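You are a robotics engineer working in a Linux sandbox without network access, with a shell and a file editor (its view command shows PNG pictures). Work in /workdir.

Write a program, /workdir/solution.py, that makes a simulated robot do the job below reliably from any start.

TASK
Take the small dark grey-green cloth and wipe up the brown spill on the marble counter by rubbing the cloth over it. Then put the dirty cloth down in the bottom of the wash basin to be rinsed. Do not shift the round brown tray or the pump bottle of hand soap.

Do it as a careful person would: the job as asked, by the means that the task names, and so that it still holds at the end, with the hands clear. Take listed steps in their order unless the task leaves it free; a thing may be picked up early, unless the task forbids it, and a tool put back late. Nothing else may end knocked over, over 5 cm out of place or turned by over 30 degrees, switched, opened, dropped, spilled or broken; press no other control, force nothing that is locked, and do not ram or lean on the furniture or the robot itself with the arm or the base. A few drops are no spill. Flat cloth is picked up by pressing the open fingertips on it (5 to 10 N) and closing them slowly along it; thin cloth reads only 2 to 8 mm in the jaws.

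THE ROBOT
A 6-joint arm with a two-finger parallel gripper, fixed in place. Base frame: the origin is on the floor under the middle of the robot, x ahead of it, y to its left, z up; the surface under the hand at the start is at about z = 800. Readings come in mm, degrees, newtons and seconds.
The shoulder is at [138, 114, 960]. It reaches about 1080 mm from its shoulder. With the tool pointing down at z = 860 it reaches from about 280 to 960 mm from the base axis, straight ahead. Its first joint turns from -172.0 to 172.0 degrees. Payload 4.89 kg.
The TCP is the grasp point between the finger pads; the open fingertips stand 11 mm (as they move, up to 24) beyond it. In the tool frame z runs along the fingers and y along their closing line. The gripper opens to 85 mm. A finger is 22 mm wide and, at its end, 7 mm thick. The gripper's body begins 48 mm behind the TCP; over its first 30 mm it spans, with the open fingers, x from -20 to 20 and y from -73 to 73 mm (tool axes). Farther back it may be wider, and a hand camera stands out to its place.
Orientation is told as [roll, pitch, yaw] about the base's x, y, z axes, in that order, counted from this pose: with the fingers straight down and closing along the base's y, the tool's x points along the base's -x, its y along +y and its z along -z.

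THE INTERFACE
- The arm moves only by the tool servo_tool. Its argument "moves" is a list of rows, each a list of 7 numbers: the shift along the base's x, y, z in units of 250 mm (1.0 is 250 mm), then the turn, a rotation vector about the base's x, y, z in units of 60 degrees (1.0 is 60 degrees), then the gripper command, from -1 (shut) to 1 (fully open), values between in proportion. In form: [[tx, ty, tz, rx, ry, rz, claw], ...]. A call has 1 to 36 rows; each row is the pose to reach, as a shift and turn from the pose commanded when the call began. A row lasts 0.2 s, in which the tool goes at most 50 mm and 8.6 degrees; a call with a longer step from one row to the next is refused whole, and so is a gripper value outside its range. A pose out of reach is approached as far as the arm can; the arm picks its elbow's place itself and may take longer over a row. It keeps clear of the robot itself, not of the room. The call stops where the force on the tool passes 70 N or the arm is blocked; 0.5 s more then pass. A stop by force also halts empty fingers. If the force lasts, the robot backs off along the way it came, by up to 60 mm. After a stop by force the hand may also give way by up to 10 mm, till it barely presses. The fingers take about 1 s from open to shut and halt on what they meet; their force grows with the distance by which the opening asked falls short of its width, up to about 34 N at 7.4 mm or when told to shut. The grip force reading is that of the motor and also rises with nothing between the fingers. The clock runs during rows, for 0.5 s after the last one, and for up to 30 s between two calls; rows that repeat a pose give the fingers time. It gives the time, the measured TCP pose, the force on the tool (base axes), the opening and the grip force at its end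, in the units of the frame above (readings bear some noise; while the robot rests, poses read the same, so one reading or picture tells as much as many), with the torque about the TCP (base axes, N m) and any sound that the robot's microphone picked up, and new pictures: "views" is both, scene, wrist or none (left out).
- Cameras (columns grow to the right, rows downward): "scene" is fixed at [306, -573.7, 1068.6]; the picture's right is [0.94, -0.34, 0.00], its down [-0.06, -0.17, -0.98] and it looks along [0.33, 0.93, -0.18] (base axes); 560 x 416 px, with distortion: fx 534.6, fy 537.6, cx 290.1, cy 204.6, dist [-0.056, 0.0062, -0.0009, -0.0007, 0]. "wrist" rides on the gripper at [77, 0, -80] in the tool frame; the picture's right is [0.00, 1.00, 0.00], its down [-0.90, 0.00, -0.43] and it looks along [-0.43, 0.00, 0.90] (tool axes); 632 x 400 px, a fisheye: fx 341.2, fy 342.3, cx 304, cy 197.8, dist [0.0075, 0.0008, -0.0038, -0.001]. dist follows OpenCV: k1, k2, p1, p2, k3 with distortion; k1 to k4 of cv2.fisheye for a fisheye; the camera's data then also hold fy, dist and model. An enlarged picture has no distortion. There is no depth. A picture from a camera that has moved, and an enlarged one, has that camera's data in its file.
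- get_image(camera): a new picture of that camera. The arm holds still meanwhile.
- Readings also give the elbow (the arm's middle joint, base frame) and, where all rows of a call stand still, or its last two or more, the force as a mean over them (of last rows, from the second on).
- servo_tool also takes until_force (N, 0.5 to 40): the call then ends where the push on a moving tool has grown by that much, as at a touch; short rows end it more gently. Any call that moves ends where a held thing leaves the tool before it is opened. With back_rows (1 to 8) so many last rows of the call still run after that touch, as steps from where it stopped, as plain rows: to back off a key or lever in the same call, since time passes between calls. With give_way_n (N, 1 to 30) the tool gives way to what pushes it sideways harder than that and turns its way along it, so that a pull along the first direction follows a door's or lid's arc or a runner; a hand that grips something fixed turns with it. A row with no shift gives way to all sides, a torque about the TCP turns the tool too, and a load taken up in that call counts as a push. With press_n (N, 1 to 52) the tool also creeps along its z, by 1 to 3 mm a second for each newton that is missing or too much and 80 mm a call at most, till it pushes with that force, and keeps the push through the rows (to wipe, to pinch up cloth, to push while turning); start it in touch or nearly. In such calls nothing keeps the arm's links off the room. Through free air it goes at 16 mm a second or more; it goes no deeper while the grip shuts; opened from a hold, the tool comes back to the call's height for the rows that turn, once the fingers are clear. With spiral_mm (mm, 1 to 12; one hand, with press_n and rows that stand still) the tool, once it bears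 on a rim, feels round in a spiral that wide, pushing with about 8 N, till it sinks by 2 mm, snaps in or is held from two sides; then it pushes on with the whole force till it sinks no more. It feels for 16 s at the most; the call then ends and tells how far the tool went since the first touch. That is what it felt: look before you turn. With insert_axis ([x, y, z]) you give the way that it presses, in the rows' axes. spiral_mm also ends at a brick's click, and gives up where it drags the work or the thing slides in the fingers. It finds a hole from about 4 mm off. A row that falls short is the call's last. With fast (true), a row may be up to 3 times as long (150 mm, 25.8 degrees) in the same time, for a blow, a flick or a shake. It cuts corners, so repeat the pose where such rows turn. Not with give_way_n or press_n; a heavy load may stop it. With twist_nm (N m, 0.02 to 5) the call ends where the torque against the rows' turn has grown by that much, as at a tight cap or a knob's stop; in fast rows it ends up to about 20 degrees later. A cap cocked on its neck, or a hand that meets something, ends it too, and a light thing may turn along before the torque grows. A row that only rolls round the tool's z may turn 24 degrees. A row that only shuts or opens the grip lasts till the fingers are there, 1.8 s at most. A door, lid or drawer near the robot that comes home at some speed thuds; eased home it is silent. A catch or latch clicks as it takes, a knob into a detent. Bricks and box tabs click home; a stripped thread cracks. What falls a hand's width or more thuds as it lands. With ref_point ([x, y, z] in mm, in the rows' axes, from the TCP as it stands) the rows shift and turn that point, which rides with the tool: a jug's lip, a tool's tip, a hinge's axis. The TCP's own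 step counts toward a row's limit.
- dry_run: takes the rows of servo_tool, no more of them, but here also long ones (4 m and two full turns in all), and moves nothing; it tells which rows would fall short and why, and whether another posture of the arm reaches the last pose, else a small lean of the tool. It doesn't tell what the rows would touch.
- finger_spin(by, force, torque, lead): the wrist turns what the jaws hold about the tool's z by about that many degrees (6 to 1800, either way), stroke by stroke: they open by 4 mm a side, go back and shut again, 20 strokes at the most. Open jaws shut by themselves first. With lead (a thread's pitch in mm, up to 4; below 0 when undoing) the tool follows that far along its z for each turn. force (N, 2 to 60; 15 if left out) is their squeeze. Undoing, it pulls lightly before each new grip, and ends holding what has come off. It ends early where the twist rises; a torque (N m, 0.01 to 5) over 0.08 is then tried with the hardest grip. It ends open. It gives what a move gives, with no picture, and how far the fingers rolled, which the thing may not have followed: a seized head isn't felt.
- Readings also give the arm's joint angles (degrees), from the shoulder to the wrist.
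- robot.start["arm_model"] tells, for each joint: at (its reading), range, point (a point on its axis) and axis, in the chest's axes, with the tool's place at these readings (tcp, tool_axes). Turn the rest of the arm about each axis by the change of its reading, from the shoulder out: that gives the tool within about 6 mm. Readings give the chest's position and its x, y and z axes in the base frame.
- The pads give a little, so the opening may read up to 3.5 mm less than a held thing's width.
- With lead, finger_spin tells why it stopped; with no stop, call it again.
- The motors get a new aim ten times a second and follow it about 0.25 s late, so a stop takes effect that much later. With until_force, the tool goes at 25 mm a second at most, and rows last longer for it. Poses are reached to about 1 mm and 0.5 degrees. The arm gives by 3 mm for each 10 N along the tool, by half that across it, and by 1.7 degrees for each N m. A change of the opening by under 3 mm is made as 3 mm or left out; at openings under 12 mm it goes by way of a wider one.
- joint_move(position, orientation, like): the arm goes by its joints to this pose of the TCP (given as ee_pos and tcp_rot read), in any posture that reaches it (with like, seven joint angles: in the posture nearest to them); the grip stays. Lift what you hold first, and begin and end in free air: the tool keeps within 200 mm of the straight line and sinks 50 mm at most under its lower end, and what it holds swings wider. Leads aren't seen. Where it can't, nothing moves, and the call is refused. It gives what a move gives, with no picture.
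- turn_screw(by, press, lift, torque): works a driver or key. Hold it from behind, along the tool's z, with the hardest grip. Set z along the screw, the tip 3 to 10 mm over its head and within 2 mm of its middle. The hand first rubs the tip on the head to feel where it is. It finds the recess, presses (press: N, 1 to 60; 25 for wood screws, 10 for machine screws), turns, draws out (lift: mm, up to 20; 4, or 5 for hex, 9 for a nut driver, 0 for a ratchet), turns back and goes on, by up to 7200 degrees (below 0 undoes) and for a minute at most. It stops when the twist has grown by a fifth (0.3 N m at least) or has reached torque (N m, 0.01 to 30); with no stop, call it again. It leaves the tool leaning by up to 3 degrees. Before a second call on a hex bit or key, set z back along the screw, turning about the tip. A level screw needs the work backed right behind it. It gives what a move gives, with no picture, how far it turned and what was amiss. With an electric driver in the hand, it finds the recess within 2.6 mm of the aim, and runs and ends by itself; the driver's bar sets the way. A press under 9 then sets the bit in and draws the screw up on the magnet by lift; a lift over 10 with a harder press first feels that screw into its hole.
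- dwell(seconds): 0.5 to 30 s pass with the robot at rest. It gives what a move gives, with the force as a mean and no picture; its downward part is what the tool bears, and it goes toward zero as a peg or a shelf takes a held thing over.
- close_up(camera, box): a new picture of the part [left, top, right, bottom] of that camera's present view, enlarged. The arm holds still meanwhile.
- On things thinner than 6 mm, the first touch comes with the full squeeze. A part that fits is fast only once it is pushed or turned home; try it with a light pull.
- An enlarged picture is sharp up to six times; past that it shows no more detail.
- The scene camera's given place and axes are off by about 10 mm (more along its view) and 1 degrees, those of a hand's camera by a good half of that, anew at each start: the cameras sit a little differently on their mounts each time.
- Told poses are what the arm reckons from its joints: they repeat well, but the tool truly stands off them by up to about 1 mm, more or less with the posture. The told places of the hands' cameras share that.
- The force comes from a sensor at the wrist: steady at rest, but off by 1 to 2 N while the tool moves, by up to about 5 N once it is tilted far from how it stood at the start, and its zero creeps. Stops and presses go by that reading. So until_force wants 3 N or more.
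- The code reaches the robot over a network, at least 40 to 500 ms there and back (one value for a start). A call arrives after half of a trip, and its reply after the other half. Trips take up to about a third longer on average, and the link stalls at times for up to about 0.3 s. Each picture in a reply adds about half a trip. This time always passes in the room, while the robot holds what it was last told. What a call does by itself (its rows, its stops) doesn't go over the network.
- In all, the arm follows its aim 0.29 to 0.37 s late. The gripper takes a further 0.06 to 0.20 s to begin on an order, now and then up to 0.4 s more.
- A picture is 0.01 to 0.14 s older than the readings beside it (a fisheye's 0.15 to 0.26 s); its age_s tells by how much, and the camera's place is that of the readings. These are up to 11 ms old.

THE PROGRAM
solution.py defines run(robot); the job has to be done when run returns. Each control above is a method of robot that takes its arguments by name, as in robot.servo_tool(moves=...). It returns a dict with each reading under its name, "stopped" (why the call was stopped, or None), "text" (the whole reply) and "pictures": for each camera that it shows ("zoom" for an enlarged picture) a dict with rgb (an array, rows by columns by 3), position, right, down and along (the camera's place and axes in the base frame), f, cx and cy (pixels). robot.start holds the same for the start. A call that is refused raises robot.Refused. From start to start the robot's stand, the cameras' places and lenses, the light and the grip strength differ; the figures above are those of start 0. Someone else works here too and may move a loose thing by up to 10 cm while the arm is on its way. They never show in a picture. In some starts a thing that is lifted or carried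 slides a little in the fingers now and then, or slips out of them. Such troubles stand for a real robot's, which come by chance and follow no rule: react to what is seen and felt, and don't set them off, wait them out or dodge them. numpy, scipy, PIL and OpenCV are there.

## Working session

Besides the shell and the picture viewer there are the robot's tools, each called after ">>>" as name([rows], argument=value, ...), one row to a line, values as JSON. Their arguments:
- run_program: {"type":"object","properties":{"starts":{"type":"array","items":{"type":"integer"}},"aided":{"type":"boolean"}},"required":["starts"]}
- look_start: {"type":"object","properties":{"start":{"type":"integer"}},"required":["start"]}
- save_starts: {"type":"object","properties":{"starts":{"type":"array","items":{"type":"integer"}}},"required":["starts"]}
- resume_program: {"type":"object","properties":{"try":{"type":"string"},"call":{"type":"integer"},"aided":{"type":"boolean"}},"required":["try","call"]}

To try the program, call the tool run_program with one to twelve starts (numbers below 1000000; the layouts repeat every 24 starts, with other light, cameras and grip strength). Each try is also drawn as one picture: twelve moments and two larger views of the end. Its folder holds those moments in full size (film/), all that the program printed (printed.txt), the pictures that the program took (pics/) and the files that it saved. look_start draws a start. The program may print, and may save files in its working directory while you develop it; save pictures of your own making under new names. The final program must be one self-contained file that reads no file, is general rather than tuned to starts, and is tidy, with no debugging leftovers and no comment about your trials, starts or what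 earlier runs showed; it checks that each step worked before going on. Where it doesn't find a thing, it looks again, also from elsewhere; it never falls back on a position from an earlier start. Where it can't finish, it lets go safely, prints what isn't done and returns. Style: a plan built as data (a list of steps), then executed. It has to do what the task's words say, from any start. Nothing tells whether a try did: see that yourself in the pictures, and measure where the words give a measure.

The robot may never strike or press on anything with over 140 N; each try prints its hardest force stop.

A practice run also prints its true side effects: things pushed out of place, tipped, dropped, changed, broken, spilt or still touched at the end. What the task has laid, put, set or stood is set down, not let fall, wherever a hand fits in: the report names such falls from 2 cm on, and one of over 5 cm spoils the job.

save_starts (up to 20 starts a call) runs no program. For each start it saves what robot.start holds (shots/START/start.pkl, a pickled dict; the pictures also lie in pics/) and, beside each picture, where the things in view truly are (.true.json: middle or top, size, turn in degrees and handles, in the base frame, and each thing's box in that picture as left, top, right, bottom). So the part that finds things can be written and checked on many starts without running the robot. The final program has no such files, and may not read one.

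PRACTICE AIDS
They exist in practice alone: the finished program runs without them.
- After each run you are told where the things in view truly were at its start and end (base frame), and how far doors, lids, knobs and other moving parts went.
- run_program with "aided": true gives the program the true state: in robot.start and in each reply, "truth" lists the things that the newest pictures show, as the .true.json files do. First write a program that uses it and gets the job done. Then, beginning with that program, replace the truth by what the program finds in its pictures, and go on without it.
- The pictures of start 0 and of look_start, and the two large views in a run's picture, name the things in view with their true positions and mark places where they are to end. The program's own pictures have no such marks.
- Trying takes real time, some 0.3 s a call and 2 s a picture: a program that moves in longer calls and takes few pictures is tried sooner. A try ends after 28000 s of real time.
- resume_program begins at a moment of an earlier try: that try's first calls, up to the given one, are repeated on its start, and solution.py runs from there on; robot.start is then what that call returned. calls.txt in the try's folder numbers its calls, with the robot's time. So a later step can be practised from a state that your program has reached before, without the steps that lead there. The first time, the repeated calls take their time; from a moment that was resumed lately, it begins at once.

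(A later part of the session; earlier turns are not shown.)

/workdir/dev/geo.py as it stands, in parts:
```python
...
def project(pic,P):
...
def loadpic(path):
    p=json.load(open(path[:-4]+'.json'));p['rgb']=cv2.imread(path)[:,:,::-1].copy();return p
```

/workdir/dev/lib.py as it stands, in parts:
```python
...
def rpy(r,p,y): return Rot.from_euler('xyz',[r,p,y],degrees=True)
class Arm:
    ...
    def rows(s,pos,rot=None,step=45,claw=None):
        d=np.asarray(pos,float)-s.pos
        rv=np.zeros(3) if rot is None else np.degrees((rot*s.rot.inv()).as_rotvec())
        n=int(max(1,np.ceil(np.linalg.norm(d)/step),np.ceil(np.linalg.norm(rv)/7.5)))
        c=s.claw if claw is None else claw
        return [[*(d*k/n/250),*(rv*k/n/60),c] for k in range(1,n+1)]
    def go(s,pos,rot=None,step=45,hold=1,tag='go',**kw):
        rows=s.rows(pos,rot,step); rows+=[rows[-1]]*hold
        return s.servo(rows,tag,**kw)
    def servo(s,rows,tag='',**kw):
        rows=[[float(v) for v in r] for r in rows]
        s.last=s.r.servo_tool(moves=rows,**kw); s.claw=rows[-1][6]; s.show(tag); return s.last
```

View /workdir/dev/a.png

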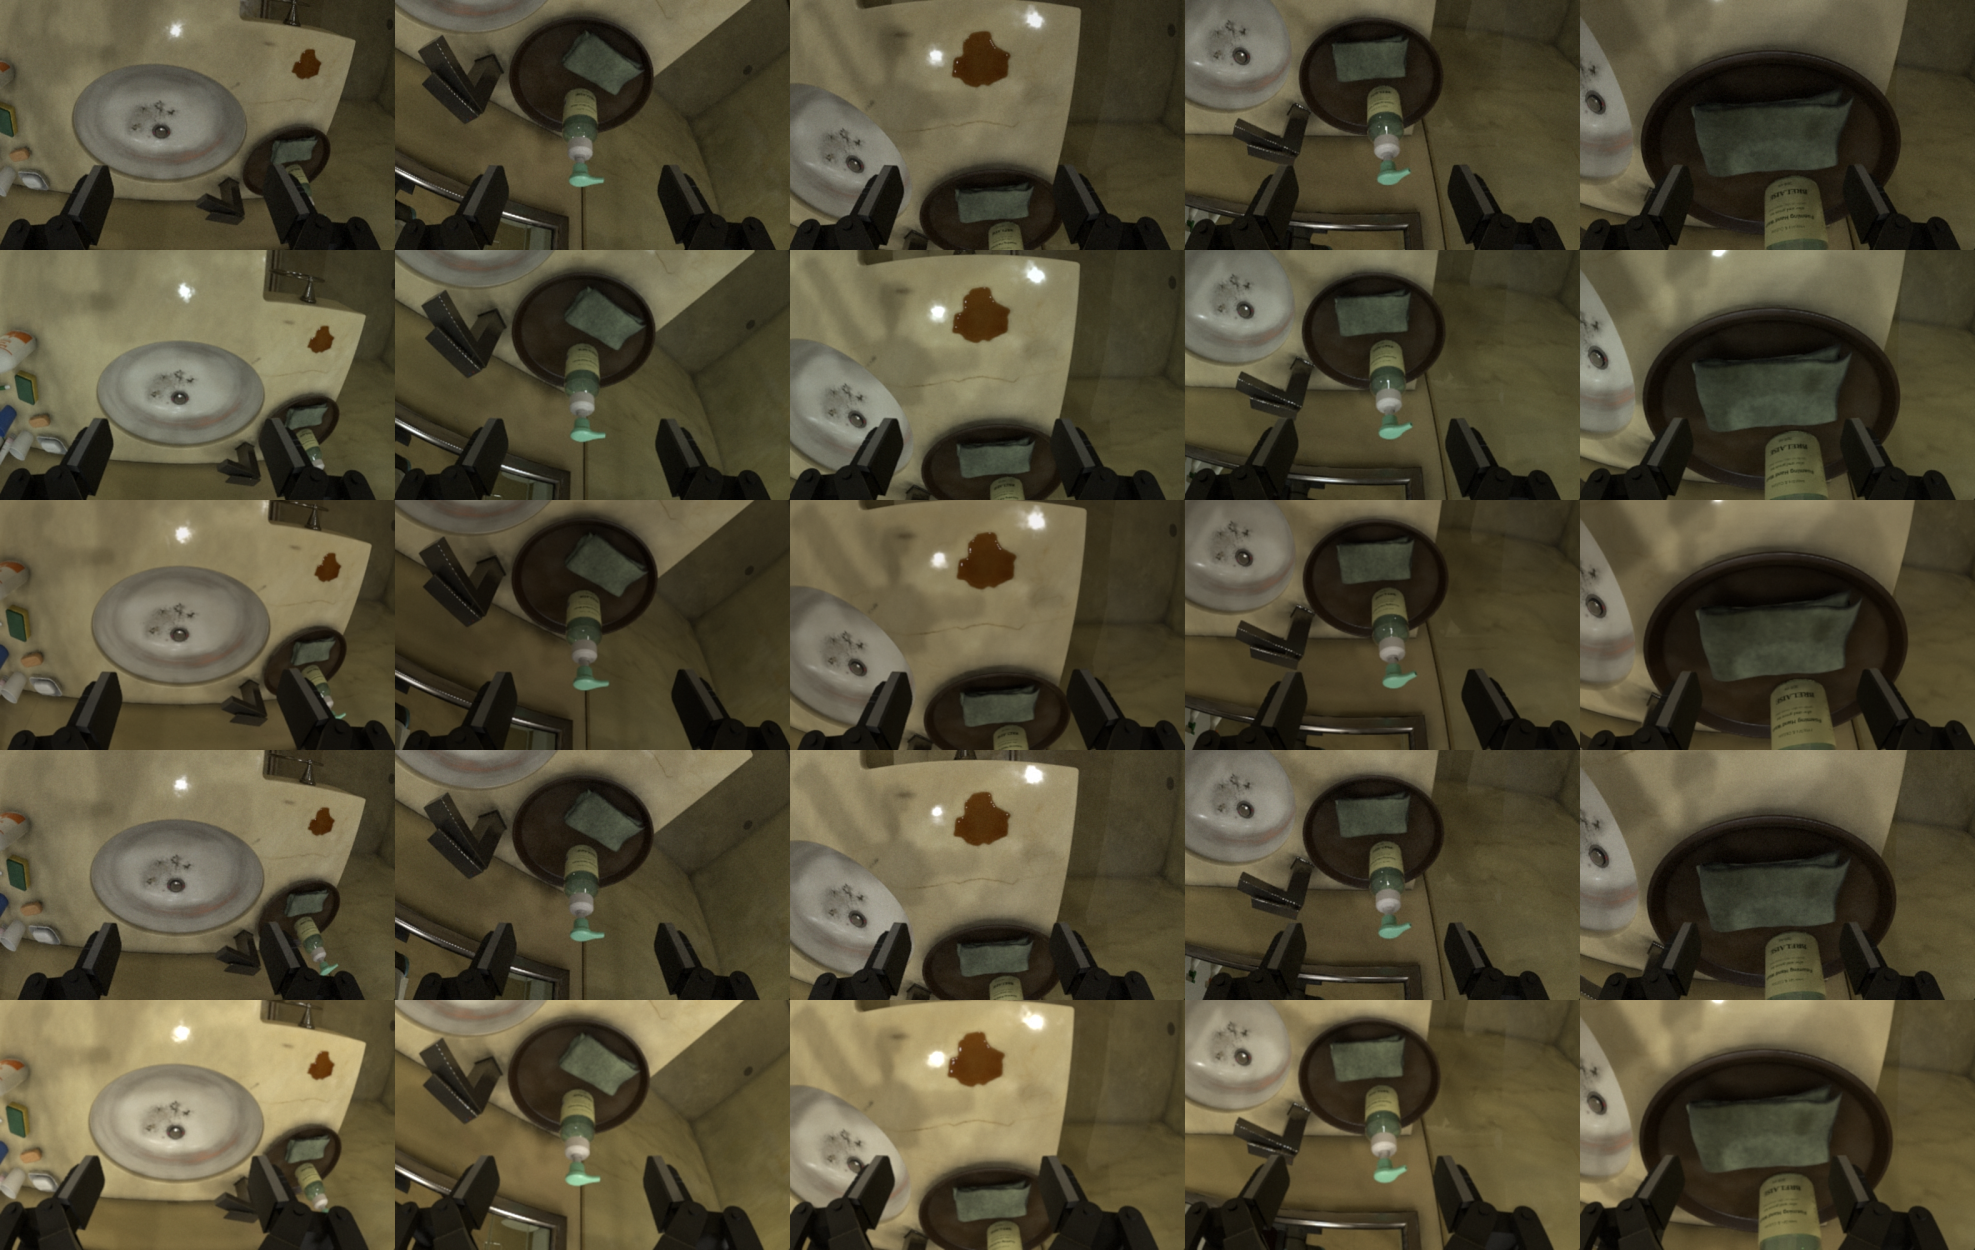

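```bash
cd /workdir; cat > dev/stat.py <<'E'
import sys;sys.path.insert(0,'dev')
from geo import *
import glob
S=[1,2,3,4,5,6,7,9,16,18,20,23]
def off(s): return {0:(50,0),1:(0,-50),2:(0,0)}[s%3] if s<12 else (0,0)
pts=dict(counter=[[640,380,800],[640,520,800],[600,400,800],[670,350,800]],spill=[[540,465,800]],cloth=[[770,470,822],[770,520,822],[790,490,820]],tray=[[850,420,806],[800,400,806]],basin=[[650,124,700],[750,250,700],[730,220,660]],pump=[[865,521,992]],label=[[835,515,850]],liquid=[[838,515,915]],wall=[[1000,400,900]],shower=[[900,900,0]])
res={k:[] for k in pts}
for s in S:
    fs=sorted(glob.glob(f'runs/006_start{s}/pics/*wrist.png'))[1:7]
    o=np.array([*off(s),0]); ref=None; line=[]
    for vi,f in enumerate(fs):
        p=loadpic(f); im=cv2.GaussianBlur(p['rgb'].astype(np.float32),(0,0),2)
        for k,P in pts.items():
            uv=project(p,np.array(P)+o); c=[im[int(v),int(u)] for u,v in uv if 5<u<625 and 5<v<395 and (v<245 or 200<u<400)]
            if not c: continue
            c=np.median(c,0)
            if ref is None: ref=c
            r=c/ref; ft=[r.mean(),np.log(r[1]/r[0]),np.log(r[2]/r[0])]
            if k=='counter': line.append(np.round(ft,2).tolist())
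            res[k].append([vi]+ft)
    print(s,np.round(ref),line[1:])
for k,v in res.items():
    v=np.array(v)
    print(k,' '.join(f"v{vi}:"+'/'.join(f"{v[v[:,0]==vi,j].min():.2f}..{v[v[:,0]==vi,j].max():.2f}" for j in (1,2,3)) for vi in (0,1,3,4) if (v[:,0]==vi).any()))
E
python3 dev/stat.py
```

```text
1 [131. 122.  91.] [[0.9900000095367432, 0.009999999776482582, 0.05000000074505806], [0.8600000143051147, -0.009999999776482582, -0.019999999552965164], [0.7799999713897705, -0.019999999552965164, -0.03999999910593033], [0.5600000023841858, -0.019999999552965164, -0.09000000357627869], [0.5799999833106995, -0.019999999552965164, -0.05999999865889549]]
2 [138. 126.  91.] [[0.9900000095367432, 0.009999999776482582, 0.05000000074505806], [0.7799999713897705, -0.009999999776482582, -0.019999999552965164], [0.7099999785423279, -0.019999999552965164, -0.03999999910593033], [0.5099999904632568, -0.029999999329447746, -0.07999999821186066], [0.5799999833106995, -0.019999999552965164, -0.07000000029802322]]
3 [149. 144. 109.] [[0.8500000238418579, -0.0, 0.009999999776482582], [0.7799999713897705, -0.019999999552965164, -0.05999999865889549], [0.699999988079071, -0.019999999552965164, -0.05999999865889549], [0.550000011920929, -0.029999999329447746, -0.10000000149011612], [0.550000011920929, -0.029999999329447746, -0.10999999940395355]]
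4 [138. 127.  91.] [[0.9800000190734863, 0.0, 0.03999999910593033], [0.7400000095367432, -0.009999999776482582, -0.029999999329447746], [0.7400000095367432, -0.009999999776482582, -0.03999999910593033], [0.47999998927116394, -0.019999999552965164, -0.10999999940395355], [0.5799999833106995, -0.019999999552965164, -0.10000000149011612]]
5 [134. 120.  87.] [[1.0099999904632568, 0.0, 0.019999999552965164], [0.8500000238418579, -0.009999999776482582, -0.019999999552965164], [0.8100000023841858, -0.009999999776482582, -0.03999999910593033], [0.6399999856948853, -0.029999999329447746, -0.07999999821186066], [0.6800000071525574, -0.009999999776482582, -0.05999999865889549]]
6 [177. 166. 121.] [[0.8799999952316284, 0.0, 0.029999999329447746], [0.8199999928474426, -0.019999999552965164, -0.029999999329447746], [0.75, -0.019999999552965164, -0.03999999910593033], [0.550000011920929, -0.029999999329447746, -0.09000000357627869], [0.5299999713897705, -0.029999999329447746, -0.09000000357627869]]
7 [130. 118.  82.] [[0.9900000095367432, -0.009999999776482582, 0.009999999776482582], [0.7400000095367432, -0.019999999552965164, -0.05999999865889549], [0.8299999833106995, -0.019999999552965164, -0.03999999910593033], [0.5899999737739563, -0.029999999329447746, -0.09000000357627869], [0.6100000143051147, -0.029999999329447746, -0.07999999821186066]]
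9 [154. 134.  96.] [[0.9399999976158142, -0.009999999776482582, -0.029999999329447746], [0.7900000214576721, -0.019999999552965164, -0.03999999910593033], [0.7900000214576721, -0.009999999776482582, -0.03999999910593033], [0.5899999737739563, -0.029999999329447746, -0.07999999821186066], [0.6200000047683716, -0.019999999552965164, -0.07000000029802322]]
16 [145. 133.  97.] [[0.8100000023841858, 0.0, 0.019999999552965164], [0.75, -0.019999999552965164, -0.05000000074505806], [0.6600000262260437, -0.029999999329447746, -0.09000000357627869], [0.5099999904632568, -0.03999999910593033, -0.11999999731779099], [0.4699999988079071, -0.029999999329447746, -0.12999999523162842]]
18 [144. 134. 102.] [[0.8899999856948853, -0.019999999552965164, -0.029999999329447746], [0.8799999952316284, -0.029999999329447746, -0.05000000074505806], [0.7900000214576721, -0.029999999329447746, -0.05000000074505806], [0.6299999952316284, -0.029999999329447746, -0.09000000357627869], [0.5799999833106995, -0.029999999329447746, -0.10000000149011612]]
20 [194. 178. 127.] [[0.9700000286102295, 0.0, 0.029999999329447746], [0.8399999737739563, -0.019999999552965164, -0.03999999910593033], [0.699999988079071, -0.03999999910593033, -0.07000000029802322], [0.5, -0.03999999910593033, -0.11999999731779099], [0.5400000214576721, -0.03999999910593033, -0.11999999731779099]]
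23 [154. 146. 113.] [[0.8600000143051147, 0.0, 0.03999999910593033], [0.8600000143051147, -0.019999999552965164, -0.03999999910593033], [0.7400000095367432, -0.019999999552965164, -0.05999999865889549], [0.6200000047683716, -0.029999999329447746, -0.09000000357627869], [0.5899999737739563, -0.029999999329447746, -0.09000000357627869]]
counter v0:1.00..1.00/0.00..0.00/0.00..0.00 v1:0.81..1.01/-0.02..0.01/-0.03..0.05 v3:0.66..0.83/-0.04..-0.01/-0.09..-0.04 v4:0.48..0.64/-0.04..-0.02/-0.12..-0.08
spill v0:0.28..0.32/-0.53..-0.44/-2.21..-1.45
cloth v0:0.55..0.60/0.12..0.15/0.18..0.21 v1:0.42..0.54/0.12..0.15/0.15..0.19 v3:0.44..0.53/0.13..0.15/0.15..0.19 v4:0.39..0.49/0.12..0.15/0.11..0.18
tray v1:0.19..0.25/-0.16..-0.12/-0.36..-0.19 v3:0.21..0.26/-0.16..-0.10/-0.36..-0.21 v4:0.16..0.28/-0.20..-0.05/-0.55..-0.11
basin v0:0.95..1.07/0.03..0.05/0.18..0.23 v3:0.86..1.03/0.03..0.05/0.19..0.23 v4:0.57..1.07/-0.03..0.04/-0.07..0.20
pump v1:0.89..1.24/0.36..0.42/0.45..0.53 v3:0.90..1.14/0.33..0.43/0.40..0.53
label v1:0.53..0.75/0.03..0.06/-0.12..-0.09 v3:0.56..0.79/0.04..0.06/-0.12..-0.07 v4:0.43..0.73/0.03..0.06/-0.20..-0.08
liquid v1:0.43..0.55/0.15..0.22/0.13..0.23 v3:0.48..1.25/0.12..0.23/0.19..0.32
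wall v1:0.43..0.60/-0.08..-0.06/-0.29..-0.21 v3:0.47..0.57/-0.07..-0.06/-0.27..-0.22
shower v0:0.99..1.07/-0.01..0.01/-0.02..0.01 v1:0.10..0.19/-0.27..-0.10/-0.74..-0.24 v3:0.31..0.40/-0.06..-0.02/-0.30..-0.21 v4:0.67..0.83/-0.02..-0.00/-0.04..-0.01
```

```bash
cd /workdir; cat dev/lib.py > solution.py; cat >> solution.py <<'E'
def run(robot):
    a=Arm(robot)
    for p,R in (([820,491,826],rpy(0,-12,0)),([880,520,826],rpy(0,0,0))):
        r=robot.dry_run(moves=a.rows(p,R,step=2000)[-1:]); print({k:v for k,v in r.items()})
    a.show=lambda t:None
    r=a.servo([[0,0,0,0,0,0,-1]]*3); print(r['width'],r['grasp_force'],r['time_s'],list(r.keys()))
    a.go([880,330,1150],rpy(0,0,0)); print(a.last['stopped'],a.last['ee_pos'],a.last['text'][-300:])
E
```

```text
(no output)
```

>>> run_program(starts=[3], aided=true)

```text
start 3: the program ran to its end; ended at 7 s after 4 calls; force stops 0; side effects: none; picture: runs/007_start3/film.png
truly, at the start (base frame, mm): cleaning cloth middle [820.0, 491.0, 814.0], its own corners [[770.0, 548.0, 816.0], [773.0, 556.0, 821.0], [853.0, 552.0, 806.0], [854.0, 541.0, 805.0]], 18% lying open; wash basin top [820.0, 123.0, 648.0], turned -90.0 degrees
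truly, at the end (base frame, mm): cleaning cloth middle [820.0, 491.0, 814.0], its own corners [[770.0, 548.0, 816.0], [773.0, 556.0, 821.0], [853.0, 552.0, 806.0], [854.0, 541.0, 805.0]], 18% lying open; wash basin top [820.0, 123.0, 648.0], turned -90.0 degrees; tap lever middle [951.0, 302.0, 931.0], turned to -0.0 degrees (shut 0.0, open 25.0); soap pump middle [914.0, 522.0, 980.0], slid to -0.0 (shut 0.0, open 12.0); pump collar middle [915.0, 520.0, 883.0], turned -68.0 degrees; hand soap bottle middle [915.0, 520.0, 871.0], turned -68.0 degrees; round tray middle [881.0, 495.0, 812.0], turned -90.0 degrees
truly, parts that move: tap lever turns from 0 (shut) to 25 (open) degrees: -0 at the start, -0 to -0 on the way, -0 at the end; soap pump slides from 0 (shut) to 12 (open) mm: -0 at the start, -0 to -0 on the way, -0 at the end
{'stopped': None, 'text': 'every row is in reach', 'every row is in reach': '', 'truth': [{'name': 'cleaning cloth', 'centre': [820.0, 491.0, 814.0], 'corners': [[864.0, 432.0, 806.0], [853.0, 558.0, 817.0], [773.0, 556.0, 821.0], [780.0, 436.0, 822.0]], 'top_z': 831.0, 'own_corners': [[770.0, 548.0, 816.0], [773.0, 556.0, 821.0], [853.0, 552.0, 806.0], [854.0, 541.0, 805.0]], 'lies_open': 0.18}, {'name': 'wash basin', 'top': [820.0, 123.0, 648.0], 'size': [180.0, 120.0], 'yaw': -90.0}], 'pictures': {}}
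{'stopped': None, 'text': 'would fall short: row 1 (row 1: joint 3 at its end (1 is at the shoulder); short by 60.0 mm and 0.0 degrees; no clear posture reaches the last pose from here; it does with the tool turned by [21.0, -21.0, 0.0] degrees about the base axes)', 'would fall short': 'row 1 (row 1: joint 3 at its end (1 is at the shoulder); short by 60.0 mm and 0.0 degrees; no clear posture reaches the last pose from here; it does with the tool turned by [21.0, -21.0, 0.0] degrees about the base axes)', 'truth': [{'name': 'cleaning cloth', 'centre': [820.0, 491.0, 814.0], 'corners': [[864.0, 432.0, 806.0], [853.0, 558.0, 817.0], [773.0, 556.0, 821.0], [780.0, 436.0, 822.0]], 'top_z': 831.0, 'own_corners': [[770.0, 548.0, 816.0], [773.0, 556.0, 821.0], [853.0, 552.0, 806.0], [854.0, 541.0, 805.0]], 'lies_open': 0.18}, {'name': 'wash basin', 'top': [820.0, 123.0, 648.0], 'size': [180.0, 120.0], 'yaw': -90.0}], 'pictures': {}}
0.0 32.1 3.6 ['stopped', 'text', 'time_s', 'ee_pos', 'tcp_rot', 'ft_force', 'mean force', 'torque', 'width', 'grasp_force', 'joint angles', 'elbow', "joints allow a turn about the tool's z of", 'chest position', 'chest axes', 'truth', 'pictures']
None [817.0, 308.8, 1129.5] .1]
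out of reach, approached as far as the arm can: row 8 (row 8: joint 3 at its end (1 is at the shoulder); short by 26.0 mm and 0.0 degrees)
joints allow a turn about the tool's z of: [160.0, -180.0]
chest position: [-0.0, 0.1, 960.1]
chest axes: [[1.0, 0.0, 0.0], [0.0, 1.0, 0.0], [0.0, 0.0, 1.0]]
```

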